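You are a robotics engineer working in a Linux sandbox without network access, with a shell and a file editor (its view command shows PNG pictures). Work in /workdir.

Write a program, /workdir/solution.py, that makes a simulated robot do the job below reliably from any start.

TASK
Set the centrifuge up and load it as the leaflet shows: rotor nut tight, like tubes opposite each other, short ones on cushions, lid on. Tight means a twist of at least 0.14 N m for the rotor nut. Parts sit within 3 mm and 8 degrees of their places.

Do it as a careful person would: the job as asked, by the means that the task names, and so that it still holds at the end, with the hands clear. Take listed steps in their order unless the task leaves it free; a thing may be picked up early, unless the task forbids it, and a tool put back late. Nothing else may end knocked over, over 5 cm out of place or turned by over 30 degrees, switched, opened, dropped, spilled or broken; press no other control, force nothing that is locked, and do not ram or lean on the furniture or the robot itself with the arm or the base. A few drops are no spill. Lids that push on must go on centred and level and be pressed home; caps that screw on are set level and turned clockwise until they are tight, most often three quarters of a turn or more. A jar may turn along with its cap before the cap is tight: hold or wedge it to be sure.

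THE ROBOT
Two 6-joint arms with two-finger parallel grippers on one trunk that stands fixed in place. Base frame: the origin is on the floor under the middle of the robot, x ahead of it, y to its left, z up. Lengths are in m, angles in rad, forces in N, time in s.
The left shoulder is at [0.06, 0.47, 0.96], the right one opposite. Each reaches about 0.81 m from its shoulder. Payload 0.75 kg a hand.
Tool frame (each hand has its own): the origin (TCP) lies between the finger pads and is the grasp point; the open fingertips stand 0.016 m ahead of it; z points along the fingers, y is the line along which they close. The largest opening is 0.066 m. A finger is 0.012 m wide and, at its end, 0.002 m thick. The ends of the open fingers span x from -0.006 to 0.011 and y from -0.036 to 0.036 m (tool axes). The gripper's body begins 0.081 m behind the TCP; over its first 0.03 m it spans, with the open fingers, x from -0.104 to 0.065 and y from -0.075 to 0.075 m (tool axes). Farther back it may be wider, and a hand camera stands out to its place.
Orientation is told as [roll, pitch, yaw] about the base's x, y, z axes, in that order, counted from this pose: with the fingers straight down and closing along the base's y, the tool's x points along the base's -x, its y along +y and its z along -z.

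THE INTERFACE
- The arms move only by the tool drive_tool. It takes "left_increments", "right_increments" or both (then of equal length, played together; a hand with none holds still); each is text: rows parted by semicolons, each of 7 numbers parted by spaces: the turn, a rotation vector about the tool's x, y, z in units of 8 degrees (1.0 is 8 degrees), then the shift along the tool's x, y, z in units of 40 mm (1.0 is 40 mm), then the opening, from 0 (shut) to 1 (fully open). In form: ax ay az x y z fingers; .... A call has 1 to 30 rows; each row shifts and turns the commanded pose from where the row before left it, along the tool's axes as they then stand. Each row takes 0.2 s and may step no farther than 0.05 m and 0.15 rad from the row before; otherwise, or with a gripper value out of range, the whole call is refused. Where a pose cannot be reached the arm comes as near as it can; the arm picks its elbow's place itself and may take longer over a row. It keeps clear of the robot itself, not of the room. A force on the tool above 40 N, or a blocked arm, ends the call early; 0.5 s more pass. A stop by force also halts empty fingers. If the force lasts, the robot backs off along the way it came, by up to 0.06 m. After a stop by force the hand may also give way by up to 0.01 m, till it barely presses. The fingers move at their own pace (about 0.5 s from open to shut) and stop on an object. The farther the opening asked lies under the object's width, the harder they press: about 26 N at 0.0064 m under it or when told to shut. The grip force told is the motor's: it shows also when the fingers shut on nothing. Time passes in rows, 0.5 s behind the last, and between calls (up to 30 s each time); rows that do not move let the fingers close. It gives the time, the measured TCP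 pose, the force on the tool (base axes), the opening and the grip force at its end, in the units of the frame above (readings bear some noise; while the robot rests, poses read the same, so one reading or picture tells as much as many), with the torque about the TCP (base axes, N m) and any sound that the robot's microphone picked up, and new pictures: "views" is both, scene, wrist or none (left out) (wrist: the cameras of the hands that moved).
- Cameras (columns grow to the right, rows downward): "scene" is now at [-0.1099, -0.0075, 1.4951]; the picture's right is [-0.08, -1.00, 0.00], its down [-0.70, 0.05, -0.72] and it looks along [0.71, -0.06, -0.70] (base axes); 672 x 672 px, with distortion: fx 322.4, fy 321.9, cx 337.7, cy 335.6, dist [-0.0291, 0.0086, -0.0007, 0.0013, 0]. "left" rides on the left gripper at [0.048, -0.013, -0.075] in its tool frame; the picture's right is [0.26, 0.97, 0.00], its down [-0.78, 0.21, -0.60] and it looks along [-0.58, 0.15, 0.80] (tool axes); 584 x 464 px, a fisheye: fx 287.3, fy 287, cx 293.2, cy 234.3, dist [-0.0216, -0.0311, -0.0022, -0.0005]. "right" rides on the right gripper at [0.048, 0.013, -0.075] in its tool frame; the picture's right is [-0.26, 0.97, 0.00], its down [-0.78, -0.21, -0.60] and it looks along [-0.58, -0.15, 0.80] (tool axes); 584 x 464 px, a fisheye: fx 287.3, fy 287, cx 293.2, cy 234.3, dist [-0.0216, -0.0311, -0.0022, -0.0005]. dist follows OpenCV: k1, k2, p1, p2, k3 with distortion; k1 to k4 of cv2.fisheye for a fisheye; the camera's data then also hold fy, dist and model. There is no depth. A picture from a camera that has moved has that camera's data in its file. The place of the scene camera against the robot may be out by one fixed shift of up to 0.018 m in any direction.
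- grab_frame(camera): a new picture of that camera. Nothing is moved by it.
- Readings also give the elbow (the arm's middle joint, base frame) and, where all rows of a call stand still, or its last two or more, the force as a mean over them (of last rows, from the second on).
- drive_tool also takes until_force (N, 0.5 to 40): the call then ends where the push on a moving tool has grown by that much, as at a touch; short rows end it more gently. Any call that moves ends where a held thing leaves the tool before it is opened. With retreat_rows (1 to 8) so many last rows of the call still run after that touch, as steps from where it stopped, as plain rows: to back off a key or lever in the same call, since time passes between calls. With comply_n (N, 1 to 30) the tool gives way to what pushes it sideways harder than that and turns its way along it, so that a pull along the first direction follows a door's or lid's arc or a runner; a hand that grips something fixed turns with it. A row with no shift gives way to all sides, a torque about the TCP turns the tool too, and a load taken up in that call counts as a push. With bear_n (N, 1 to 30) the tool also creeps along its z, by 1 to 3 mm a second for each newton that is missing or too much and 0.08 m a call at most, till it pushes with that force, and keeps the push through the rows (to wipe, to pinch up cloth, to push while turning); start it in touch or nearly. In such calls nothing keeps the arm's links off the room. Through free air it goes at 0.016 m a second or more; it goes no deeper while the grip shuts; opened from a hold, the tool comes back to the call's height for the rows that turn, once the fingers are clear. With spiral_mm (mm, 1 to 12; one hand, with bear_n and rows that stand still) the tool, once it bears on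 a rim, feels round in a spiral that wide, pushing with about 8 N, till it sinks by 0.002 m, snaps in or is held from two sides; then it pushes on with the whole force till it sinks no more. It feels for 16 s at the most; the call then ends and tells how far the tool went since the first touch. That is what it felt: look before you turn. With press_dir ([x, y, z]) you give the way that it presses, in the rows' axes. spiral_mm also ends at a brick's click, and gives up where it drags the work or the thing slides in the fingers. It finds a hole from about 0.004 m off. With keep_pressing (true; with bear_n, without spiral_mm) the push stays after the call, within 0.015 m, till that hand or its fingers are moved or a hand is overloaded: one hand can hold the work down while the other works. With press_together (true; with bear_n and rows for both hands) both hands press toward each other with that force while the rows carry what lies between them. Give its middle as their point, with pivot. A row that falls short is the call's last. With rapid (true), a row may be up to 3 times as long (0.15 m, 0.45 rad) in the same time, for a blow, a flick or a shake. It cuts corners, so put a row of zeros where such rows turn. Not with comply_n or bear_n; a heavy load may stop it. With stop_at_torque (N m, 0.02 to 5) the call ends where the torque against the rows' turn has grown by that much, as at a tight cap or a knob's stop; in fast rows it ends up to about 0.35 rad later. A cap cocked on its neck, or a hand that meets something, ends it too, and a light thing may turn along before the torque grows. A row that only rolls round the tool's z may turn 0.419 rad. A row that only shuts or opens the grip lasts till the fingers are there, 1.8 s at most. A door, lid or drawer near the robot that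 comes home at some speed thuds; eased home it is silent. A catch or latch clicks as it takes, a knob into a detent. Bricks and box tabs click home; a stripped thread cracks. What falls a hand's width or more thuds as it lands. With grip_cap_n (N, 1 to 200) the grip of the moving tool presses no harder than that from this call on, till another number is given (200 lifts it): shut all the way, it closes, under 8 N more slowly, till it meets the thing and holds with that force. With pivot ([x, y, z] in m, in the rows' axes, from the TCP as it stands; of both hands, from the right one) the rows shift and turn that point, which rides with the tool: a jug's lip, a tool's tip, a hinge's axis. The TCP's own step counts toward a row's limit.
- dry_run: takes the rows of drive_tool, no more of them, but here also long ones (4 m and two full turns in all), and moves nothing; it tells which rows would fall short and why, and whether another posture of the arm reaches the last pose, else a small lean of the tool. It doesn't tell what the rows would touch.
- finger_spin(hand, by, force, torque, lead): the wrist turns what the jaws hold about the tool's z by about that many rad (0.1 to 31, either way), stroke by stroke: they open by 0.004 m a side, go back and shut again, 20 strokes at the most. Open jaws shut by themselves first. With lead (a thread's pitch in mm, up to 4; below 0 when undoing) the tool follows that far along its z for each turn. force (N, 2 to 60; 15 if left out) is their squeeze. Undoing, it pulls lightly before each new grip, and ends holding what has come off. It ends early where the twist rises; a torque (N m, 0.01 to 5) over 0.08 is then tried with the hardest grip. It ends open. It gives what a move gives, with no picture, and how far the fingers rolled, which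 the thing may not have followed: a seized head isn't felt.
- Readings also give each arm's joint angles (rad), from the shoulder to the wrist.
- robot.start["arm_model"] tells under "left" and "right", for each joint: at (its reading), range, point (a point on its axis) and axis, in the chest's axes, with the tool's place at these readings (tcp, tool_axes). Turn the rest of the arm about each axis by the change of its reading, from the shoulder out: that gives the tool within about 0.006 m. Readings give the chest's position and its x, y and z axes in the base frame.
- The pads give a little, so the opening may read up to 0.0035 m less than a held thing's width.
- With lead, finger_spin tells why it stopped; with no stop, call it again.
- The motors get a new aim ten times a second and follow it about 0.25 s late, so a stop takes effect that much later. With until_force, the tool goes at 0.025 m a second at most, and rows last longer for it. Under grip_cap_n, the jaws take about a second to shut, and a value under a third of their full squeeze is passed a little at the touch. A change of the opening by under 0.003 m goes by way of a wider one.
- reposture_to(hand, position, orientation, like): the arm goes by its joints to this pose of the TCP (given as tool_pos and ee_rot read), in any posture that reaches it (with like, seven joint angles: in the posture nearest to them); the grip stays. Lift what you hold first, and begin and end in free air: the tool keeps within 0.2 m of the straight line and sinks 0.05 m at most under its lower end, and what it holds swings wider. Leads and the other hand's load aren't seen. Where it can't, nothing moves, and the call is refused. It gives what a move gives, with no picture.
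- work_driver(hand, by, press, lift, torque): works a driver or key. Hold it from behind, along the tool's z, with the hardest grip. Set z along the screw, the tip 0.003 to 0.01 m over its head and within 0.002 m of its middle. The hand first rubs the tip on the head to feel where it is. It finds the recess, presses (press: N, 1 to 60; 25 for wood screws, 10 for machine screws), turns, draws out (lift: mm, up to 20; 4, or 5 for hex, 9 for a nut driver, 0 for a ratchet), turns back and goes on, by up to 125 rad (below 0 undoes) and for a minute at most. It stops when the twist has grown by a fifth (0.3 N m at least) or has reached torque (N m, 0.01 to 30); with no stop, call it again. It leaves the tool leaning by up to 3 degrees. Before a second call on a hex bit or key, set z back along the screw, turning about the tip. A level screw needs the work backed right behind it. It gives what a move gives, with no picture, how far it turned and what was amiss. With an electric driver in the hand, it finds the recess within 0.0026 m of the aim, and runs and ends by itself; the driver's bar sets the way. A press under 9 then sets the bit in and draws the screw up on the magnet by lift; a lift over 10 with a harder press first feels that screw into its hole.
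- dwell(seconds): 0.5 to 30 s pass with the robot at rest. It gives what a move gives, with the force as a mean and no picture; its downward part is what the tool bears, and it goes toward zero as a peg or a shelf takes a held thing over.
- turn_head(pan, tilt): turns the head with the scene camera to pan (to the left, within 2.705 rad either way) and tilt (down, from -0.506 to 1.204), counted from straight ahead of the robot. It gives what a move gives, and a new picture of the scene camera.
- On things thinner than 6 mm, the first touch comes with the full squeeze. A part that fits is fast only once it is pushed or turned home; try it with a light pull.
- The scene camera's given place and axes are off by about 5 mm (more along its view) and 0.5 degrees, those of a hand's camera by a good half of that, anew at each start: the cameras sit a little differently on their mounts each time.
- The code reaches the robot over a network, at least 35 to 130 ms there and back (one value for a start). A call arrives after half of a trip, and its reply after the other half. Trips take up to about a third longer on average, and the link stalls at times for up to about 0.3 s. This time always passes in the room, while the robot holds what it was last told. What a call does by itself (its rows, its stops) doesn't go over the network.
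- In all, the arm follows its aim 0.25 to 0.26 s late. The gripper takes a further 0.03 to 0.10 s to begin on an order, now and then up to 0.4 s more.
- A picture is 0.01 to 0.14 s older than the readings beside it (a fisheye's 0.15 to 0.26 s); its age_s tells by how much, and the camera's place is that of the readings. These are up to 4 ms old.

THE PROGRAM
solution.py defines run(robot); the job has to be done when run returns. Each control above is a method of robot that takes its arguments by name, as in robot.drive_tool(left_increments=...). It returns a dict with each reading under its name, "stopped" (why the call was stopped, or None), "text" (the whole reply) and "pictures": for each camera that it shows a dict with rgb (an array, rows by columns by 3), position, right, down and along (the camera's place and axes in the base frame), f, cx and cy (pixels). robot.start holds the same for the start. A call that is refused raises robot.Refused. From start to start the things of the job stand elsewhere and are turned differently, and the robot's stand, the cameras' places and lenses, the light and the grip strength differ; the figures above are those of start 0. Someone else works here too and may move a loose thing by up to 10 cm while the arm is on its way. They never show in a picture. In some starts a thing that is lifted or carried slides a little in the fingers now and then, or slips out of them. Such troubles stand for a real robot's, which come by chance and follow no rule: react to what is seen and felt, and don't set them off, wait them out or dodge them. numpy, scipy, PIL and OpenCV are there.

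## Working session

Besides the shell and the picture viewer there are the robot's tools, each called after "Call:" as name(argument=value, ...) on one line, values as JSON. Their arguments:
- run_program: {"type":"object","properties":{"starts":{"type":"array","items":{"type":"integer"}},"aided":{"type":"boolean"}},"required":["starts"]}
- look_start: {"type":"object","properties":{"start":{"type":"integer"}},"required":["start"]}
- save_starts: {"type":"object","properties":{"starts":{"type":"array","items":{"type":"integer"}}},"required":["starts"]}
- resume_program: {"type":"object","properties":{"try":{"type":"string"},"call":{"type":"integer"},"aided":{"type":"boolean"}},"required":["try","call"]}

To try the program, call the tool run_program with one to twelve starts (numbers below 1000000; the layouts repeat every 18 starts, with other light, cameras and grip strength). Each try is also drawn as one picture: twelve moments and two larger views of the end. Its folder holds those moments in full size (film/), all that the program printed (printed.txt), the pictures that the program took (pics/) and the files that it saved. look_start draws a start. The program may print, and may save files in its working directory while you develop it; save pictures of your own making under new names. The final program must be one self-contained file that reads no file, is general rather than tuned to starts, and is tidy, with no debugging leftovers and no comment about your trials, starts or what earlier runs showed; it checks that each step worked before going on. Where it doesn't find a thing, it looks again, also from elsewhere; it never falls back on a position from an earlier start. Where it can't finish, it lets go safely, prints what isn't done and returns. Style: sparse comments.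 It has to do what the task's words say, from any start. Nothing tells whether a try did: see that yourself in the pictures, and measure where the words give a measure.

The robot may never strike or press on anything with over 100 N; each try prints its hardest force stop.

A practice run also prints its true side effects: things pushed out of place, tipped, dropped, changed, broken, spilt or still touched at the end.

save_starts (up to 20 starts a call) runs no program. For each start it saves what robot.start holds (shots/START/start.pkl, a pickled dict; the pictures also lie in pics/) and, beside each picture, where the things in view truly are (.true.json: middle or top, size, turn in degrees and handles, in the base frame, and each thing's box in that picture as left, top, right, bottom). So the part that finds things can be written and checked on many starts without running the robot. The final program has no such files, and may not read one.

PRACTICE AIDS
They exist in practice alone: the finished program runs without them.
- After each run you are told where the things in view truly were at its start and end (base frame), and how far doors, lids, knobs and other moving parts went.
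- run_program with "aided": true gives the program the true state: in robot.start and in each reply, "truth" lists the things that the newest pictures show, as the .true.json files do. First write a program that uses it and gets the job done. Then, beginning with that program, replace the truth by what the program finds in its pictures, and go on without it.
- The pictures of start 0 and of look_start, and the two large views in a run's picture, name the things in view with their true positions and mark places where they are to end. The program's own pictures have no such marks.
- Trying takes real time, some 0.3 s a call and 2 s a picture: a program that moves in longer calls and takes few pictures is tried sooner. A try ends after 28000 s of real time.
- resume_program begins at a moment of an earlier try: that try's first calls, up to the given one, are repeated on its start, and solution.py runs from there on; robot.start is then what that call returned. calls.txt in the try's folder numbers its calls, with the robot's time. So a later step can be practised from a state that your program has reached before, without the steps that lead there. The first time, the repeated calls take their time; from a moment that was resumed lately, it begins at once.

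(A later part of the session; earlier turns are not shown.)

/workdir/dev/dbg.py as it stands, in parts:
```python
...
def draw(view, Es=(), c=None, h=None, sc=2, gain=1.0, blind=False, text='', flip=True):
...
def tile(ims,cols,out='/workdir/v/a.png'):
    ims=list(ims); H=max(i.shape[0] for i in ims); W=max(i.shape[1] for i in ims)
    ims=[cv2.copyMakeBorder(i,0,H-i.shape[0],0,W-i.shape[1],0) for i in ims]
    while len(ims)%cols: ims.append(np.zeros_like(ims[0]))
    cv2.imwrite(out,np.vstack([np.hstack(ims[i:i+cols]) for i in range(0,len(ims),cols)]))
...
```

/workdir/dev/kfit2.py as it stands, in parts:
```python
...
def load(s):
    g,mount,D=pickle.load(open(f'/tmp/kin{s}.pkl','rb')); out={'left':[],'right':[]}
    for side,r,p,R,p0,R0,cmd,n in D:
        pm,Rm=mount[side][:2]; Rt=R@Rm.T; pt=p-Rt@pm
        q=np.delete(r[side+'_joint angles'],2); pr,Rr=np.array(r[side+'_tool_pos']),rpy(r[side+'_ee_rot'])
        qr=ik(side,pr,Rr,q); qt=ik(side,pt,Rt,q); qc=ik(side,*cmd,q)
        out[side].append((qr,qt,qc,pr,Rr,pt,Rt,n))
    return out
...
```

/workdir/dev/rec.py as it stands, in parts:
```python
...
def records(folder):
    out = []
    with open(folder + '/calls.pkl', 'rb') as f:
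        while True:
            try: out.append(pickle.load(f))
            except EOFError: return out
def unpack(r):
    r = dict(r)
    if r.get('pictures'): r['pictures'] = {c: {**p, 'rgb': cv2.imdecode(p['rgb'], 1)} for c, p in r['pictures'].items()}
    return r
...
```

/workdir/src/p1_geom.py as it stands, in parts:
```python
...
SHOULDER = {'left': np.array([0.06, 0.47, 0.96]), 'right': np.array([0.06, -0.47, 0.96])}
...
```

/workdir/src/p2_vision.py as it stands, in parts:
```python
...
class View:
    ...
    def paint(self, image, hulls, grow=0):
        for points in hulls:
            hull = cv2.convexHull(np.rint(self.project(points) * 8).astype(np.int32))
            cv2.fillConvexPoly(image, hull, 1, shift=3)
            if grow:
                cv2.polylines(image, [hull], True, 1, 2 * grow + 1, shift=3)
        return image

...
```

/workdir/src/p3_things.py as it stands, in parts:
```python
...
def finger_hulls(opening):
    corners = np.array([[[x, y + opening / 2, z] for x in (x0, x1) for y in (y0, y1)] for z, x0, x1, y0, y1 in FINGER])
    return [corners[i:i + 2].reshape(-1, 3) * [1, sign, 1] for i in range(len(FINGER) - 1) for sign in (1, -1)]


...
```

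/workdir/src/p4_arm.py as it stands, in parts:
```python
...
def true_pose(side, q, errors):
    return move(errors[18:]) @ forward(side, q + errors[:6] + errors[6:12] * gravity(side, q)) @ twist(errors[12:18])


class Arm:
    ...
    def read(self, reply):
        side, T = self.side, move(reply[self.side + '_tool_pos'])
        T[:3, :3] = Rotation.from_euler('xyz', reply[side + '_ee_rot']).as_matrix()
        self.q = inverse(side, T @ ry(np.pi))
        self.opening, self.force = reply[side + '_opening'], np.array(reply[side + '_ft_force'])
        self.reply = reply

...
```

```bash
cd /workdir; cat src/p3_things.py src/p4_arm.py
```

```text
# ---------------------------------------------------------------- the hand

STROKE = 0.066
# Sections of a finger, in mm: z, the span of x, and the span of y counted outward from half the opening.
FINGER = np.array([[16.5, -1, 8.5, -0.6, 1.5], [0, -7, 12, 1, 8.6], [-18, -13.5, 15.5, 2.8, 16.3], [-36, -20, 19, 4.5, 24],
                   [-48, -24.5, 28, 5, 28], [-57, -27, 27, 6, 28], [-81, -22, 22, 6, 28]]) * MM
FINGER_EDGES = np.array([[[-2.2, -0.25, 12.0], [-24.9, 6.0, -50.8]], [[3.05, -0.63, 15.34], [0.09, -0.61, 15.48]],
                         [[15.5, 17.0, -19.4], [8.57, 2.24, 15.2]], [[0.51, 1.87, -7.15], [-14.0, 5.8, -47.5]],
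                         [[6.53, 3.76, -23.7], [3.19, 1.79, -5.76]]]) * MM


def finger_outline(eye):
    found = []
    for sign in (1, -1):
        for (a, b), count in zip((FINGER_EDGES + [0, STROKE / 2, 0]) * [1, sign, 1], (20, 5, 16, 14, 10)):
            found.append(line(a, b, count, sign * DARK))
    return np.vstack(found)


def finger_hulls(opening):
    corners = np.array([[[x, y + opening / 2, z] for x in (x0, x1) for y in (y0, y1)] for z, x0, x1, y0, y1 in FINGER])
    return [corners[i:i + 2].reshape(-1, 3) * [1, sign, 1] for i in range(len(FINGER) - 1) for sign in (1, -1)]


def body_boxes(side):
    y = 14.5 * MIRROR[side]
    return np.array([[[-24, -75, -111], [24, 75, -81]], [[24, y - 12, -98], [67, y + 12, -71]],
                     [[-104, -32, -145], [-50, 32, -103]], [[-50, -24, -145], [34, 24, -111]],
                     [[-36, -36, -235], [36, 36, -145]]]) * MM


# ---------------------------------------------------------------- the centrifuge, from its spindle's axis at the table

DECK, LEDGE, BOWL_FLOOR, BASE_TOP, STUD_TOP = 0.108, 0.1014, 0.0384, 0.0488, 0.115
RECESS, BOWL, BASE = 0.1037, 0.0958, 0.0235
BODY_MIDDLE, BODY_HALF = np.array([-0.023, 0]), np.array([0.145, 0.12])


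def rim_outline(eye):
    recess, ledge = hoop(RECESS, DECK, 90, DARK), hoop(BOWL, LEDGE, 90, DARK)
    return np.vstack([recess[recess[:, :2] @ eye[:2] < 0.9 * RECESS ** 2],
                      ledge[(ledge[:, :2] @ eye[:2] < 0.9 * BOWL ** 2) & seen_through(ledge, eye, RECESS - 2 * MM, DECK)]])


def label_outline(eye):
    corners = [[x, y, DECK] for x, y in ((-0.1562, -0.1037), (-0.117, -0.1037), (-0.117, 0.1037), (-0.1562, 0.1037))]
    return np.vstack([line(corners[i], corners[(i + 1) % 4], (8, 30)[i % 2], DARK) for i in range(4)])


def machine_outline(eye):
    inside = np.vstack([hoop(BOWL, BOWL_FLOOR, 90, -DARK), cylinder(eye, BASE, BOWL_FLOOR, BASE_TOP, DARK)])
    inside = inside[seen_through(inside, eye, RECESS - 2 * MM, DECK) & seen_through(inside, eye, BOWL - 2 * MM, LEDGE)]
    return np.vstack([rim_outline(eye), label_outline(eye), inside])


# ---------------------------------------------------------------- the rotor, with a hole on its x axis

HUB, HUB_TOP, LEAN = 0.0185, 0.040, 30 * DEG
MOUTH = move(0.0519, 0, 0.0363) @ ry(-LEAN)


def rotor_outline(eye):
    def side(point):
        return point * [1, 0, 1] - [0, point[0] * np.tan(30 * DEG), 0], point + [0, point[0] * np.tan(30 * DEG), 0]

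    crest, skirt = carry(MOUTH, [[0.0196, 0, 0], [0.0196, 0, -0.014]])
    found = [hoop(HUB, HUB_TOP, 36, ANY)]
    for k in range(6):
        facet = rz(k * 60 * DEG)
        local = carry(inv(facet), eye)
        x, _, z = carry(inv(MOUTH), local)
        pieces = [line(*side(np.array([0.0059, 0, HUB_TOP])), 3, ANY)]
        if x > 0.0196:
            pieces.append(line(*side(skirt), 14, BLUE))
        elif z > 0.01:
            pieces.append(line(*side(crest), 14, BLUE))
        if z > 0.35 * norm(local - pos(MOUTH)):
            hole = placed(MOUTH, hoop(0.0102, 0, 24, ANY))
            pieces.append(hole[~behind(hole, local, HUB + MM, 0.02, HUB_TOP)])
        found.append(placed(facet, np.vstack(pieces)))
    return np.vstack(found)


def rotor_gap(P):
    r, z = norm(P[:, :2]), P[:, 2]
    out = np.max(abs(P[:, :2] @ [[1, 0.5, -0.5], [0, 0.866, 0.866]]), 1)
    funnel = np.maximum((z - MOUTH[2, 3] - (out - MOUTH[0, 3]) * np.tan(LEAN)) * np.cos(LEAN), z - 0.046)
    return np.minimum(np.max([funnel, out - 0.076, -z], 0), np.max([r - HUB, z - HUB_TOP, -z], 0))


# ---------------------------------------------------------------- the trays

TRAY_HALF, TRAY_FLOOR, TRAY_RIM, HOLDER_TOP = np.array([0.155, 0.125]), 0.004, 0.010, 0.028
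HOLDERS = [move(0.128, y, 0) for y in np.linspace(-0.1, 0.1, 6)]


def tray_rim(eye):
    corners = [[x * TRAY_HALF[0], y * TRAY_HALF[1], TRAY_RIM] for x, y in ((-1, -1), (1, -1), (1, 1), (-1, 1))]
    return np.vstack([line(corners[i], corners[(i + 1) % 4], 25, ORANGE) for i in range(4)])


class Tray:
    def __init__(self, outer, inner):
        self.outer, self.inner, self.T = outer, inner, None

    def outline(self, eye):
        holder = np.vstack([hoop(self.outer, HOLDER_TOP, 20, -DARK), hoop(self.inner, HOLDER_TOP, 16, DARK)])
        return np.vstack([tray_rim(eye)] + [placed(T, holder) for T in HOLDERS])

    def inside(self, points):
        return (abs(carry(inv(self.T), points)[..., :2]) - TRAY_HALF).max(-1)

    def gap(self, points):
        P = carry(inv(self.T), points)
        rim = box_gap(abs(self.inside(points) + 2 * MM) - 2 * MM, P[:, 2] - TRAY_RIM)
        off = np.hypot(P[:, 0] - HOLDERS[0][0, 3], P[:, 1] - np.clip(P[:, 1] - wrap(P[:, 1] - 0.02, 0.04), -0.1, 0.1))
        return np.minimum(rim, box_gap(off - self.outer, P[:, 2] - HOLDER_TOP))


def box_gap(*beyond):
    return norm(np.maximum(np.stack(beyond, -1), 0)) + np.minimum(np.max(beyond, 0), 0)


# ---------------------------------------------------------------- the parts

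class Kind:
    """A sort of part: cylinders (radius, bottom, top, colour), and where the fingers take it (height, radius)."""

    def __init__(self, name, count, colour, cylinders, grip, marks=(), outline=None, lies=False):
        self.name, self.count, self.colour, self.cylinders, self.lies = name, count, colour, cylinders, lies
        self.grip_height, self.grip_radius = grip
        self.outline = outline or stack(cylinders, marks)
        self.radius, self.length = max(c[0] for c in cylinders), max(c[2] for c in cylinders)
        coloured = [c for c in cylinders if c[3] is colour]
        self.middle = (coloured[0][1] + coloured[-1][2]) / 2
        self.patch = stack(coloured)
        self.hulls = [np.vstack([hoop(r, z, 12, ANY)[:, :3] for z in (z0, z1)]) for r, z0, z1, _ in cylinders]

    def gap(self, P):
        if self is ROTOR:
            return rotor_gap(P)
        r, z = norm(P[:, :2]), P[:, 2]
        return np.min([box_gap(r - radius, z - z1, z0 - z) for radius, z0, z1, _ in self.cylinders], 0)


def tube(name, colour, length):
    return Kind(name, 2, colour, [(0.006, 0.004, length - 0.016, ANY), (0.0079, length - 0.016, length, colour)],
                (length - 0.007, 0.0079), lies=True)


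KNOB = [(0.0100, 0.035, 0.0465, DARK), (0.0158, 0.0465, 0.060, DARK)]


def lid_outline(eye):
    rims = np.vstack([hoop(0.1034, 0.035, 70, ANY), hoop(0.1024, 0, 70, ANY)])
    return np.vstack([stack(KNOB)(eye), rims[~behind(rims, eye, 0.018, 0.035, 0.062)]])


RING = Kind('damper ring', 1, ORANGE, [(0.0177, 0, 0.010, ORANGE)], (0.005, 0.0177), [(0.0077, 0.010, ANY)])
ROTOR = Kind('rotor', 1, BLUE, [(0.081, 0.028, 0.046, BLUE)], (0.034, HUB), outline=rotor_outline)
NUT = Kind('rotor nut', 1, DARK, [(0.0141, 0.0035, 0.0165, DARK)], (0.010, 0.0141), [(0.0078, 0.0175, ORANGE), (0.0034, 0.0175, DARK)])
SLEEVE = Kind('sleeve', 6, RED, [(0.0087, 0, 0.0585, RED), (0.0116, 0.0585, 0.066, RED)], (0.062, 0.0116), [(0.008, 0.066, DARK)], lies=True)
CUSHION = Kind('cushion', 2, DARK, [(0.0064, 0.0004, 0.0197, DARK)], (0.018, 0.0064), lies=True)
GREEN_TUBE, PURPLE_TUBE, YELLOW_TUBE = tube('green tube', GREEN, 0.0627), tube('purple tube', PURPLE, 0.0827), tube('yellow tube', YELLOW, 0.0827)
LID = Kind('lid', 1, DARK, [(0.1034, 0, 0.035, ANY)] + KNOB, (0.053, 0.0158), outline=lid_outline)
KINDS = [ROTOR, LID, SLEEVE, RING, YELLOW_TUBE, PURPLE_TUBE, GREEN_TUBE, NUT, CUSHION]


class Part:
    def __init__(self, kind, T):
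        self.kind, self.T, self.seated = kind, T, False


# ---------------------------------------------------------------- an arm

# What the readings miss: joint offsets, the joints' give under gravity, the fingers' place on the wrist, the shoulder's.
ERROR_SPREAD = np.concatenate([[0.04] * 6, [0.03] * 6, spread(0.5, 1.5), [3 * MM] * 3])


def gravity(side, q):
    m = MIRROR[side]
    upper, fore = np.sin(q[..., 1] + CRANK), np.sin(q[..., 1] + q[..., 2])
    elbow = rz(m * q[..., 0]) @ ry(q[..., 1] + q[..., 2])
    moment = np.cross(axis(forward(side, q)), -UP)
    pitch, roll, bend = ((moment * a).sum(-1) for a in (elbow[..., :3, 1], m * axis(elbow), (elbow @ rz(m * q[..., 3]))[..., :3, 1]))
    return np.stack([0 * fore, 0.55 * upper + 0.35 * fore + 0.1 * pitch, 0.75 * fore + 0.25 * pitch, roll, bend, 0 * fore], -1)


def true_pose(side, q, errors):
    return move(errors[18:]) @ forward(side, q + errors[:6] + errors[6:12] * gravity(side, q)) @ twist(errors[12:18])


class Arm:
    def __init__(self, robot, side):
        self.robot, self.side = robot, side
        self.errors, self.fix, self.sightings = np.zeros(21), np.eye(4), []
        self.lag = np.array([[-0.15, -1.9, -0.25, -0.25, -0.3, -0.2], [0.15, 0.5, 0.35, 0.25, 0.2, 0.2]]) * DEG
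        self.grip, self.held, self.hold = 1.0, None, None
        self.read(robot.start)
        self.order = self.q.copy()
        view = View(robot.start['pictures'][side])
        self.told_mount = self.mount = inv(forward(side, self.q)) @ view.T

    def read(self, reply):
        side, T = self.side, move(reply[self.side + '_tool_pos'])
        T[:3, :3] = Rotation.from_euler('xyz', reply[side + '_ee_rot']).as_matrix()
        self.q = inverse(side, T @ ry(np.pi))
        self.opening, self.force = reply[side + '_opening'], np.array(reply[side + '_ft_force'])
        self.reply = reply

    def pose(self, q=None):
        return self.fix @ true_pose(self.side, self.q if q is None else q, self.errors)

    def joints(self, T):
        e = self.errors
        q = ideal = inverse(self.side, move(-e[18:]) @ inv(self.fix) @ T @ inv(twist(e[12:18])))
        for _ in range(2):
            q = ideal - e[:6] - e[6:12] * gravity(self.side, q)
        q[..., 2] = np.where(ideal[..., 2] < CRANK + 0.05, np.minimum(q[..., 2], ideal[..., 2]), q[..., 2])
        return q

    def look(self):
        view = View(self.robot.grab_frame(camera=self.side)['pictures'][self.side])
        self.q = inverse(self.side, view.T @ inv(self.told_mount))
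        view.T = self.mount
        view.paint(view.blind, finger_hulls(self.opening), 2)
        view.arm, view.q, view.T = self, self.q, self.pose() @ self.mount
        return view

    def find_mount(self):
        """Finds the camera's place on the hand from the open fingers' edges."""
        view = View(self.robot.grab_frame(camera=self.side)['pictures'][self.side])
        view.T, shifts = self.told_mount, steps(9 * MM, MM)
        T = search([view], finger_outline, np.eye(4), grid(0, 0, 0, shifts, shifts, shifts))
        T, matched = fit([view], finger_outline, T, spread(0.25, 3), about=view.T, prior=np.eye(4))
        self.mount = inv(T) @ self.told_mount
        return matched

    def send(self, orders, **options):
        """Plays commanded joint angles, one to a row. Returns why the arm stopped early, or None."""
        for first in range(0, len(orders), 30):
            chunk = np.array(orders[first:first + 30])
            T = forward(self.side, np.vstack([self.order, chunk]))
            rows = untwist(inv(T[:-1]) @ T[1:]) / np.repeat([8 * DEG, 0.04], 3)
            text = '; '.join(' '.join('%.6f' % v for v in (*row, self.grip)) for row in rows)
            self.read(self.robot.drive_tool(**{self.side + '_increments': text}, **options))
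            self.order = chunk[-1]
            if self.reply['stopped']:
                self.order = self.q.copy()
                return self.reply['stopped']
        return None

    def follow(self, path, speed=1.0, rest=1, **options):
        """Goes through joint angles, easing in and out, and leads each joint by its friction."""
        path = np.vstack([self.q, path])
        start, rows = self.q, []
        ways = np.sign(np.diff(path, axis=0)) * (abs(np.diff(path, axis=0)) > 0.05 * DEG)
        orders = np.vstack([self.order, path[1:] + self.lag.mean(0) + ways * np.diff(self.lag, axis=0) / 2])
        fine = np.vstack([orders[0]] + [np.linspace(a, b, 9)[1:] for a, b in zip(orders, orders[1:])])
        T = forward(self.side, fine)
        d = untwist(inv(T[:-1]) @ T[1:])
        effort = np.max([norm(d[:, :3]) / 0.125, norm(d[:, 3:]) / 0.04, abs(np.diff(fine, axis=0)).max(1) / 0.14], 0)
        effort = np.concatenate([[0], np.cumsum(effort / speed + 1e-9)])
        count = int(np.ceil(effort[-1]))
        pace = np.ones(count) if count < 4 else np.concatenate([[0.4, 0.8], np.ones(count - 2), [0.65, 0.3]])
        marks = np.cumsum(pace) / pace.sum() * effort[-1]
        rows = list(np.column_stack([np.interp(marks, effort, column) for column in fine.T]))
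        stopped = self.send(rows + rows[-1:] * rest, **options)
        if not stopped and not options:
            self.learn(ways[-1] * (abs(self.q - start) > 0.3 * DEG))
        return stopped

    def learn(self, ways):
        lag = self.order - self.q
        for j, way in enumerate(ways):
            if way:
                self.lag[int(way > 0), j] += (0.6 if j == 1 else 0.3) * (lag[j] - self.lag[int(way > 0), j])
        self.lag[1] = np.maximum(self.lag[1], self.lag[0] + 0.2 * DEG)

    def jaws(self, opening, **options):
        self.grip = float(np.clip(opening / STROKE, 0, 1))
        return self.send([self.order] * 2, **options)
```

```bash
cd /workdir; cat dev/ld.py dev/dbg.py dev/rec.py dev/x3.py dev/l8.py
```

```text
import glob
for f in sorted(glob.glob('/workdir/src/p*.py'))+['/workdir/dev/dbg.py','/workdir/dev/rec.py']: exec(compile(open(f).read(),f,'exec'))
import pickle, json, glob, os, sys, time
np.set_printoptions(linewidth=200, suppress=True, precision=2)
def draw(view, Es=(), c=None, h=None, sc=2, gain=1.0, blind=False, text='', flip=True):
    im=np.clip(255*(view.rgb[...,::-1]/255.)**(1/gain),0,255).astype(np.uint8)
    if blind: im[view.blind>0]=im[view.blind>0]//2+np.array([0,40,0],np.uint8)
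    if c is None: x0=y0=0; W,H=view.size
    else: x0,y0,W,H=c[0]-h,c[1]-h,2*h,2*h
    M=np.array([[sc,0,-x0*sc+(sc-1)/2],[0,sc,-y0*sc+(sc-1)/2]],float)
    im=cv2.warpAffine(im,M,(int(W*sc),int(H*sc)),flags=cv2.INTER_CUBIC)
    for i,E in enumerate(Es):
        for q in view.project(np.atleast_2d(E)[:,:3]):
            if np.all(abs(q)<3000): cv2.circle(im,tuple((M@[q[0],q[1],1]*16).astype(int)),14,[(0,255,0),(0,255,255),(255,255,0),(255,0,255)][i%4],-1,cv2.LINE_AA,4)
    if flip and view.fisheye: im=im[::-1,::-1].copy()
    if text: cv2.putText(im,text,(4,16),0,0.5,(0,255,255),1)
    return im
def tile(ims,cols,out='/workdir/v/a.png'):
    ims=list(ims); H=max(i.shape[0] for i in ims); W=max(i.shape[1] for i in ims)
    ims=[cv2.copyMakeBorder(i,0,H-i.shape[0],0,W-i.shape[1],0) for i in ims]
    while len(ims)%cols: ims.append(np.zeros_like(ims[0]))
    cv2.imwrite(out,np.vstack([np.hstack(ims[i:i+cols]) for i in range(0,len(ims),cols)]))
def six(T): v=untwist(T); return np.r_[v[:3]/DEG,v[3:]/MM].round(1)
def truth(s): return json.load(open(f'/workdir/shots/{s}/pics/000_scene.true.json'))['things']
def true_machine(s):
    c=[t for t in truth(s) if t['name']=='centrifuge'][0]
    return move(*c['centre'][:2],TABLE)@rz(np.radians(c['yaw']+90))@move(0.022,0,0)

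class Recorder:
    """Passes calls on to the robot and keeps the replies."""
    def __init__(s, robot):
        s.robot, s.Refused, s.start, s.n, s.t0 = robot, robot.Refused, robot.start, 0, time.time()
        s.f = open('calls.pkl', 'wb'); s.keep('start', {}, robot.start); s.truth = robot.start.get('truth'); s.pics = 0; s.busy = 0
    def keep(s, name, kw, r):
        r = {k: v for k, v in r.items() if k not in SHOULDER and k != 'scene'}
        if r.get('pictures'): r['pictures'] = {c: {**p, 'rgb': cv2.imencode('.png', p['rgb'])[1]} for c, p in r['pictures'].items()}
        pickle.dump((name, kw, r), s.f); s.f.flush()
    def __getattr__(s, name):
        def call(**kw):
            t = time.time(); r = getattr(s.robot, name)(**kw); s.busy += time.time() - t; s.n += 1; s.keep(name, kw, r)
            if r.get('pictures'): s.truth = r.get('truth'); s.pics += 1
            return r
        return call
def records(folder):
    out = []
    with open(folder + '/calls.pkl', 'rb') as f:
        while True:
            try: out.append(pickle.load(f))
            except EOFError: return out
def unpack(r):
    r = dict(r)
    if r.get('pictures'): r['pictures'] = {c: {**p, 'rgb': cv2.imdecode(p['rgb'], 1)} for c, p in r['pictures'].items()}
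    return r
class Done(BaseException): pass
class Replayer:
    def __init__(s, folder, n=0):
        s.log = records(folder); s.n = n; s.start = unpack(s.log[n][2]); s.Refused = KeyError; s.truth = s.start.get('truth'); s.t0 = time.time(); s.pics = 0; s.busy = 0
    def __getattr__(s, name):
        def call(**kw):
            s.n += 1
            if s.n >= len(s.log) or s.log[s.n][0] != name: raise Done((s.n, name))
            r = unpack(s.log[s.n][2])
            if r.get('pictures'): s.truth = r.get('truth')
            return r
        return call

def calibrate(arms, machine):
    def residuals(x):
        M = move(x[0], x[1], TABLE) @ rz(x[2]); out=[]
        for arm, e in zip(arms, x[3:].reshape(-1, 21)):
            out.append(e / ERROR_SPREAD)
            if arm.sightings:
                q, C = (np.array(v) for v in zip(*arm.sightings))
                out.append((untwist(inv(M @ C) @ true_pose(arm.side, q, e) @ arm.mount) / spread(0.25, 1.0)).ravel())
        return np.concatenate(out + [(x[:2] - pos(machine)[:2]) / 0.02])
    x = np.concatenate([pos(machine)[:2], [heading(machine)]] + [arm.errors for arm in arms])
    r = least_squares(residuals, x, loss='soft_l1', f_scale=2, x_scale=0.01, max_nfev=12); x=r.x
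    for arm, e in zip(arms, x[3:].reshape(-1, 21)): arm.errors = e
    return move(x[0], x[1], TABLE) @ rz(x[2])
def camera_at(arm, target, distance, R):
    C = R @ arm.mount
    return move(np.array(target) - pos(C) - distance * axis(C)) @ R
def run(robot):
    robot=Recorder(robot); log=[]; t0=time.time()
    arms=[Arm(robot,s) for s in SHOULDER]
    home={a.side:a.joints(move(0.27,SHOULDER[a.side][1]*1.3,1.05)@aim(0.5*-MIRROR[a.side],0)) for a in arms}
    for a in arms: a.follow([home[a.side]],speed=1.15); print(a.side,a.find_mount())
    v=View(robot.turn_head(pan=0,tilt=0.85)['pictures']['scene']); log.append(('scene','scene',robot.n,None,None))
    T=search([v],lambda eye:hoop(RECESS,DECK,60,DARK),move(0.45,0,TABLE),grid(0,0,0,steps(0.2,0.005),steps(0.4,0.005),0))
    T=search([v],label_outline,T,grid(0,0,steps(np.pi,0.03),0,0,0))
    M,m=fit([v],machine_outline,T,spread([0,0,5],[20,20,0]),spans=(4,3,2,2))
    def shot(a,T,tag,anchor=True):
        nonlocal M
        q=a.joints(T)
        if slack(q)<0: print('skip',tag); return
        a.follow([q],rest=1,speed=1.15); v=a.look(); m=0
        if anchor:
            big=0.13 if len(a.sightings)<2 else 0.04
            S=search([v],machine_outline,M,grid(steps(big,0.012),steps(big,0.012),steps(big*0.7,0.03),0,0,0),about=v.T)
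            S,m=fit([v],machine_outline,S,spread(4,20),about=v.T,spans=(12,8,6,4,3,2,2),prior=M)
            n=(v.at(v.blind,v.project(v.outline(machine_outline,S)[:,:3]))==0).sum()
            print(tag,a.side,round(m,2),n,six(inv(v.T)@S@inv(M)@v.T),round(time.time()-t0))
            if m>0.6 and n>100:
                a.sightings.append((a.q.copy(),inv(S)@v.T)); M=calibrate(arms,M)
        log.append((tag,a.side,robot.n,a.q.copy(),a.opening))
    for a in arms:
        d=pos(M)-SHOULDER[a.side]; az=np.arctan2(d[1],d[0]); sg=MIRROR[a.side]
        for i,(daz,tilt,roll,dist) in enumerate([(0,0,0,0.28),(0.5,0.5,0,0.22),(-0.5,0.5,0,0.22),(0,0.6,-1.2,0.25),(0,0.6,1.2,0.25),(0.3,0.7,2.3,0.25)]):
            for extra in (0,0.15,0.3,0.45):
                T=camera_at(a,pos(M)+[0,0,0.09],dist,aim(az+daz*sg,tilt+extra)@rz(roll*sg)); T[2,3]=max(T[2,3],0.93)
                if slack(a.joints(T))>0: break
            shot(a,T,'cal%d'%i)
        for i,(x,y) in enumerate([(0.63,-0.1),(0.64,-0.3),(0.62,-0.5),(0.42,-0.48),(0.4,-0.28)]):
            P=np.array([x,pos(M)[1]+y*sg,TABLE]); d=P-SHOULDER[a.side]; az=np.arctan2(d[1],d[0])
            for tilt,roll in ([(-0.3,0),(0,0)] if i>2 else [(0.6,2.7),(0.75,2.7),(0.9,2.7),(1.0,2.7),(1.1,2.7)]):
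                T=camera_at(a,P,0.32,aim(az,tilt)@rz(roll*sg))
                if slack(a.joints(T))>0: break
            shot(a,T,'sur%d'%i,anchor=False)
        a.follow([home[a.side]],speed=1.15)
    print('M',six(M),time.time()-t0,robot.busy)
    pickle.dump((log,M,[(a.errors,a.mount,a.sightings) for a in arms]),open('log.pkl','wb'))
exec(open('/workdir/dev/ld.py').read())
log,M,cal=pickle.load(open('/workdir/runs/008_start10/log.pkl','rb'))
CAL=dict(zip(SHOULDER,cal)); V={}
for tag,side,q,w,r in log:
    v=View(r['pictures'][side]); e,mount,_=CAL[side]; v.T=mount; v.paint(v.blind,finger_hulls(w),2); v.T=true_pose(side,q,e)@mount; v.truth=r['truth']; v.q=q; v.side=side; V[side[0]+tag]=v
if os.path.exists('/tmp/b8.pkl'):
    G8,T8=pickle.load(open('/tmp/b8.pkl','rb'))
    for k,v in V.items():
        v.T=T8[k] if k in T8 else true_pose(v.side,v.q,np.array([G8[f'c_{k[0]}_e{i}'] for i in range(21)]))@CAL[v.side][1]
def ortho(v,z,x0,x1,y0,y1,res=0.001):
    X,Y=np.meshgrid(np.arange(x1,x0,-res),np.arange(y1,y0,-res),indexing='ij'); uv=v.project(np.stack([X,Y,0*X+z],-1))
    im=cv2.remap(v.rgb,uv.astype(np.float32),None,cv2.INTER_CUBIC)[...,::-1].clip(0,255).astype(np.uint8).copy()
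    for x in np.arange(np.ceil(x0/0.02)*0.02,x1,0.02): u=int(round((x1-x)/res)); cv2.line(im,(0,u),(6,u),(0,255,255)); cv2.putText(im,'%d'%round(x*1000),(8,u+4),0,0.35,(0,255,255))
    for y in np.arange(np.ceil(y0/0.02)*0.02,y1,0.02): u=int(round((y1-y)/res)); cv2.line(im,(u,0),(u,6),(0,255,255)); cv2.putText(im,'%d'%round(y*1000),(u-12,16),0,0.35,(0,255,255))
    return im
```

```bash
cd /workdir; ls runs/009_start35 runs/009_start35/pics | head -60; cat runs/009_start35/calls.txt | cut -c1-150 | head -60; cat runs/009_start35/printed.txt
```

```text
runs/009_start35:
calls.pkl
calls.txt
film
film.png
log.pkl
pics
printed.txt
solution.py

runs/009_start35/pics:
000_left.json
000_left.png
000_right.json
000_right.png
000_scene.json
000_scene.png
002_left.json
002_left.png
005_right.json
005_right.png
006_scene.json
006_scene.png
008_left.json
008_left.png
011_left.json
011_left.png
014_left.json
014_left.png
017_left.json
017_left.png
020_left.json
020_left.png
022_left.json
022_left.png
025_left.json
025_left.png
027_left.json
027_left.png
029_left.json
029_left.png
032_left.json
032_left.png
034_left.json
034_left.png
038_right.json
038_right.png
040_right.json
040_right.png
043_right.json
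043_right.png
046_right.json
046_right.png
049_right.json
049_right.png
051_right.json
051_right.png
054_right.json
054_right.png
056_right.json
1 3.4 s drive_tool
2 3.6 s grab_frame
3 8.1 s drive_tool
4 8.2 s grab_frame
5 10.2 s turn_head
6 14.5 s drive_tool
7 14.5 s grab_frame
8 18.8 s drive_tool
9 18.8 s grab_frame
10 24.4 s drive_tool
11 24.4 s grab_frame
12 29.8 s drive_tool
13 29.9 s grab_frame
14 36.0 s drive_tool
15 36.0 s grab_frame
16 39.2 s drive_tool
17 39.3 s grab_frame
18 42.6 s drive_tool
19 42.7 s grab_frame
20 44.9 s drive_tool
21 45.0 s grab_frame
22 47.2 s drive_tool
23 47.3 s grab_frame
24 52.6 s drive_tool
25 52.6 s grab_frame
26 54.7 s drive_tool
27 54.7 s grab_frame
28 57.4 s drive_tool
29 61.6 s drive_tool
30 61.7 s grab_frame
31 66.4 s drive_tool
32 66.5 s grab_frame
33 71.4 s drive_tool
34 71.5 s grab_frame
35 76.6 s drive_tool
36 76.7 s grab_frame
37 82.7 s drive_tool
38 82.8 s grab_frame
39 86.2 s drive_tool
40 86.3 s grab_frame
41 89.8 s drive_tool
42 89.9 s grab_frame
43 92.2 s drive_tool
44 92.3 s grab_frame
45 94.5 s drive_tool
46 94.6 s grab_frame
47 100.0 s drive_tool
48 100.1 s grab_frame
49 102.1 s drive_tool
50 102.2 s grab_frame
51 105.4 s drive_tool
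left 0.9846153846153847
right 0.9230769230769231
cal0 left 0.98 265 [ -0.7   0.3   0.7 -11.5  -1.3   7.4] 20
cal1 left 0.98 245 [-0.1 -0.6 -0.3  2.5 -0.7  2. ] 27
cal2 left 0.98 266 [ 0.1 -0.4 -0.7  1.   0.3 -0.3] 34
cal3 left 0.97 253 [ 0.4 -0.1  0.1 -0.9  0.6 -0.1] 40
cal4 left 0.97 267 [ 0.3  0.2 -0.   0.5  0.4 -0.1] 46
cal5 left 0.99 321 [ 0.3  0.4  0.3  0.1  0.  -0.5] 51
cal0 right 0.99 240 [ 0.3  3.1  0.6 -6.3  0.3  5.8] 77
cal1 right 0.98 214 [-0.1  0.1 -0.3 -0.9  0.7  0.7] 84
cal2 right 0.97 246 [ 0.2 -0.1  0.2 -0.8 -0.5 -0.2] 89
cal3 right 0.99 269 [ 0.1 -0.  -0.1  0.2 -0.1  0.4] 96
cal4 right 0.98 283 [ 0.3 -0.1  0.2 -1.3  0.5  0.1] 102
cal5 right 0.99 322 [ 0.5 -0.2  0.1 -0.4  1.6  0. ] 107
M [  0.    0.   -5.7 437.1  69.8 740. ] 128.71336841583252 112.2580771446228
```

View /workdir/start0/pics/000_scene.png

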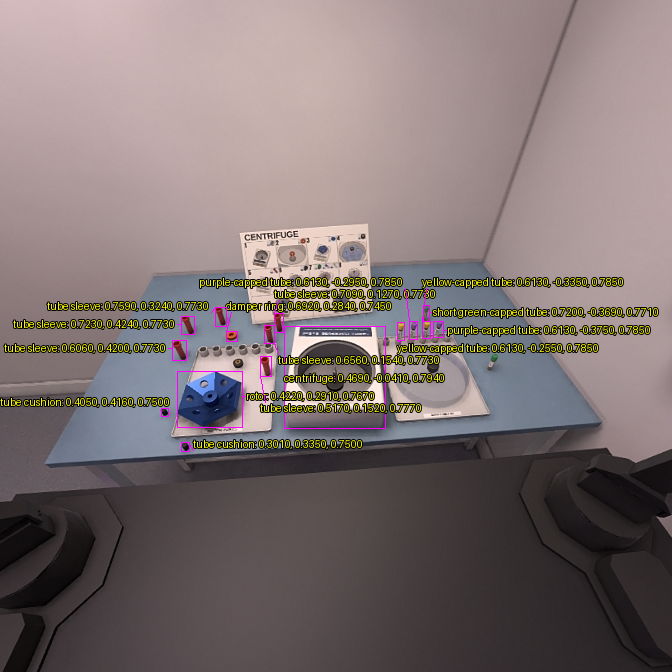

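```bash
cd /workdir; cat > /tmp/a.py <<'E'
exec(open('/workdir/dev/ld.py').read())
R=records('runs/009_start35')
for i,(n,kw,r) in enumerate(R):
    if r.get('stopped'): print(i,n,r['stopped'],r['text'][:600]); print(R[i-1][2].get('left_tool_pos'), r['left_tool_pos'], r['left_ee_rot'], r['left_joint angles'], r['left_ft_force'])
print(R[6][2].keys())
print(R[6][2]['text'])
E
python3 /tmp/a.py
```

```text
3 drive_tool stopped in row 16 (right hand): the force on the tool passed its limit at 40 N (the readings are from after the stop); the commanded pose is now the measured one clock: 8.1
left_tool_pos: [0.2685, 0.6108, 1.0509]
left_ee_rot: [-0.016, -0.011, 0.497]
left_ft_force: [-0.6, 0.8, -0.2]
left_wrist_torque: [-0.07, 0.02, -0.03]
left_opening: 0.0661
left_gripper_force: 0.1
left_joint angles: [-0.607, -0.36, 0.0, 1.967, 0.016, 1.525, -0.112]
left_elbow: [0.0167, 0.4408, 1.2636]
right_tool_pos: [0.3003, -0.5703, 1.0563]
right_ee_rot: [0.057, -0.024, -0.342]
right_ft_force: [-3.7, 3.2, -1.7]
right_wrist_torque: [-0.04, -0.07, -0.04]
right_opening: 0.0661
right_gripper_force: 0.0
right_joint angles: [-0.442, -0.339, 0.0, 1.932, 0.061, 1.531, -0.103]
right_elbow: [
None [0.2685, 0.6108, 1.0509] [-0.016, -0.011, 0.497] [-0.607, -0.36, 0.0, 1.967, 0.016, 1.525, -0.112] [-0.6, 0.8, -0.2]
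51 drive_tool stopped in row 13 (right hand): the force on the tool passed its limit at 40 N (the readings are from after the stop); the commanded pose is now the measured one clock: 105.4
left_tool_pos: [0.2665, 0.611, 1.0484]
left_ee_rot: [0.0, 0.002, 0.506]
left_ft_force: [-0.4, 0.1, -0.4]
left_wrist_torque: [-0.1, 0.01, -0.01]
left_opening: 0.0661
left_gripper_force: 0.1
left_joint angles: [-0.599, -0.358, 0.0, 1.974, 0.0, 1.529, -0.094]
left_elbow: [0.0203, 0.4424, 1.261]
right_tool_pos: [0.2938, -0.5711, 1.0522]
right_ee_rot: [0.042, -0.01, -0.29]
right_ft_force: [-4.6, 4.5, -0.9]
right_wrist_torque: [-0.51, -0.23, -0.09]
right_opening: 0.0661
right_gripper_force: 0.1
right_joint angles: [-0.442, -0.347, 0.0, 1.953, 0.044, 1.532, -0.155]
right_elbow: [0.0183, 
None [0.2665, 0.611, 1.0484] [0.0, 0.002, 0.506] [-0.599, -0.358, 0.0, 1.974, 0.0, 1.529, -0.094] [-0.4, 0.1, -0.4]
dict_keys(['stopped', 'text', 'clock', 'left_tool_pos', 'left_ee_rot', 'left_ft_force', 'left_wrist_torque', 'left_opening', 'left_gripper_force', 'left_joint angles', 'left_elbow', 'right_tool_pos', 'right_ee_rot', 'right_ft_force', 'right_wrist_torque', 'right_opening', 'right_gripper_force', 'right_joint angles', 'right_elbow', "left joints allow a turn about the tool's z of", 'chest position', 'chest axes', 'head pan, tilt', 'stops so far', 'truth', 'pictures'])
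clock: 14.5
left_tool_pos: [0.3417, 0.1413, 0.981]
left_ee_rot: [-0.005, 0.002, -0.787]
left_ft_force: [-3.6, 3.4, -1.6]
left_wrist_torque: [0.05, 0.11, -0.03]
left_opening: 0.0661
left_gripper_force: 0.0
left_joint angles: [0.859, 0.272, 0.0, 1.473, 0.007, 1.398, 0.072]
left_elbow: [0.1477, 0.3675, 1.2346]
right_tool_pos: [0.3013, -0.5706, 1.0573]
right_ee_rot: [0.056, -0.026, -0.34]
right_ft_force: [-2.5, 3.0, -1.0]
right_wrist_torque: [-0.21, -0.14, -0.12]
right_opening: 0.0661
right_gripper_force: 0.0
right_joint angles: [-0.44, -0.337, 0.0, 1.929, 0.059, 1.531, -0.103]
right_elbow: [0.0219, -0.4521, 1.2624]
left joints allow a turn about the tool's z of: [2.967, -2.967]
chest position: [-0.0001, 0.0, 0.9598]
chest axes: [[1.0, 0.0, 0.0], [0.0, 1.0, -0.0001], [0.0, 0.0001, 1.0]]
head pan, tilt: [0.0, 0.852]
stops so far: 1, the hardest at 40 N
```

View /workdir/runs/009_start35/film.png

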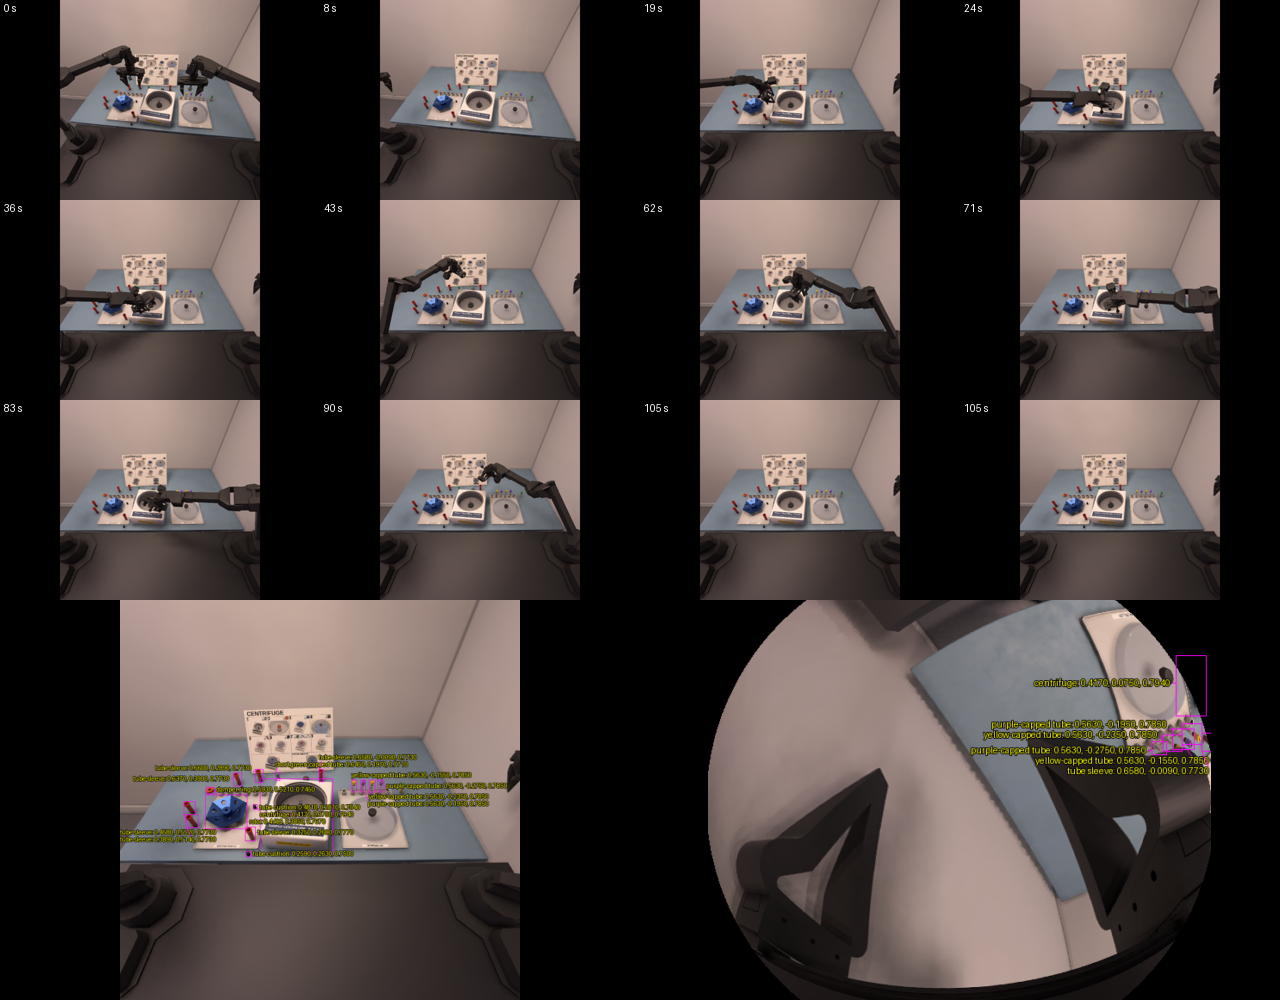

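```bash
cd /workdir; cat > dev/l9.py <<'E'
exec(open('/workdir/dev/ld.py').read())
def load9(s):
    f=f'/workdir/runs/009_start{s}'; R=records(f); log,M,cal=pickle.load(open(f+'/log.pkl','rb')); CAL=dict(zip(SHOULDER,cal)); V={}
    for tag,side,n,q,w in log:
        r=unpack(R[n][2]); v=View(r['pictures'][side]); v.truth=r['truth']
        if side!='scene':
            e,mount,_=CAL[side]; v.T=mount; v.paint(v.blind,finger_hulls(w),2); v.T=true_pose(side,q,e)@mount; v.q=q
        v.side=side; V[side[0]+tag]=v
    return V,M
E
cat > /tmp/a.py <<'E'
exec(open('/workdir/dev/l9.py').read())
V,M=load9(27)
print(V.keys())
tile([draw(V[k],sc=1,text=k) for k in ['lsur0','lsur1','lsur2','lsur3','lsur4','lcal0','rsur0','rsur1','rsur4']],3)
for s in range(18):
    st=pickle.load(open(f'shots/{s}/start.pkl','rb'))
    print(s,st['left_tool_pos'],st['right_tool_pos'],np.round(st['left_ee_rot'],1),np.round(st['right_ee_rot'],1))
E
python3 /tmp/a.py
```

```text
dict_keys(['sscene', 'lcal0', 'lcal1', 'lcal2', 'lcal3', 'lcal4', 'lcal5', 'lsur0', 'lsur1', 'lsur2', 'lsur3', 'lsur4', 'rcal0', 'rcal1', 'rcal2', 'rcal3', 'rcal4', 'rcal5', 'rsur0', 'rsur1', 'rsur2', 'rsur3', 'rsur4'])
0 [0.3539, 0.6822, 1.0068] [0.2321, -0.6738, 1.0622] [-0.  0.  0.] [0. 0. 0.]
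1 [0.3745, 0.6529, 1.0366] [0.3724, -0.2918, 1.0464] [-0.  0.  0.] [-0.  0.  0.]
2 [0.2972, 0.1922, 1.1078] [0.3417, -0.0922, 1.0297] [ 0.  0. -0.] [-0.  0.  0.]
3 [0.3484, 0.0633, 0.9915] [0.4056, -0.3629, 1.0516] [ 0.  0. -0.] [-0.  0.  0.]
4 [0.3146, 0.1636, 1.0685] [0.3481, -0.0644, 0.9919] [0. 0. 0.] [-0.  0.  0.]
5 [0.3404, 0.0986, 1.0387] [0.3107, -0.17, 1.0765] [0. 0. 0.] [-0.  0.  0.]
6 [0.3194, 0.1528, 1.0535] [0.328, -0.1339, 1.0467] [0. 0. 0.] [-0.  0.  0.]
7 [0.2734, 0.098, 1.0666] [0.3236, -0.1441, 1.0352] [ 0.  0. -0.] [-0.  0.  0.]
8 [0.3288, 0.1322, 1.0193] [0.323, -0.1438, 1.0141] [0. 0. 0.] [-0.  0.  0.]
9 [0.2841, 0.0589, 1.042] [0.3163, -0.1596, 1.0305] [ 0.  0. -0.] [-0.  0.  0.]
10 [0.3396, 0.1005, 1.0437] [0.3282, -0.1334, 0.9923] [ 0.  0. -0.] [-0.  0.  0.]
11 [0.4137, 0.2185, 0.9932] [0.3277, -0.1339, 0.9925] [0. 0. 0.] [-0.  0.  0.]
12 [0.3546, 0.68, 0.9773] [0.3764, -0.1817, 1.0171] [-0.  0.  0.] [-0.  0.  0.]
13 [0.3262, 0.1381, 0.9928] [0.3252, -0.1403, 1.0495] [ 0.  0. -0.] [-0.  0.  0.]
14 [0.3374, 0.1079, 0.9933] [0.3041, -0.1815, 1.087] [0. 0. 0.] [-0.  0.  0.]
15 [0.3293, 0.7112, 0.9796] [0.318, -0.1567, 1.0623] [-0.  0.  0.] [-0.  0.  0.]
16 [0.3132, 0.166, 1.0444] [0.3355, -0.1118, 0.9921] [0. 0. 0.] [-0.  0.  0.]
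17 [0.3643, 0.2044, 1.0177] [0.3411, -0.0934, 0.9922] [0. 0. 0.] [-0.  0.  0.]
```

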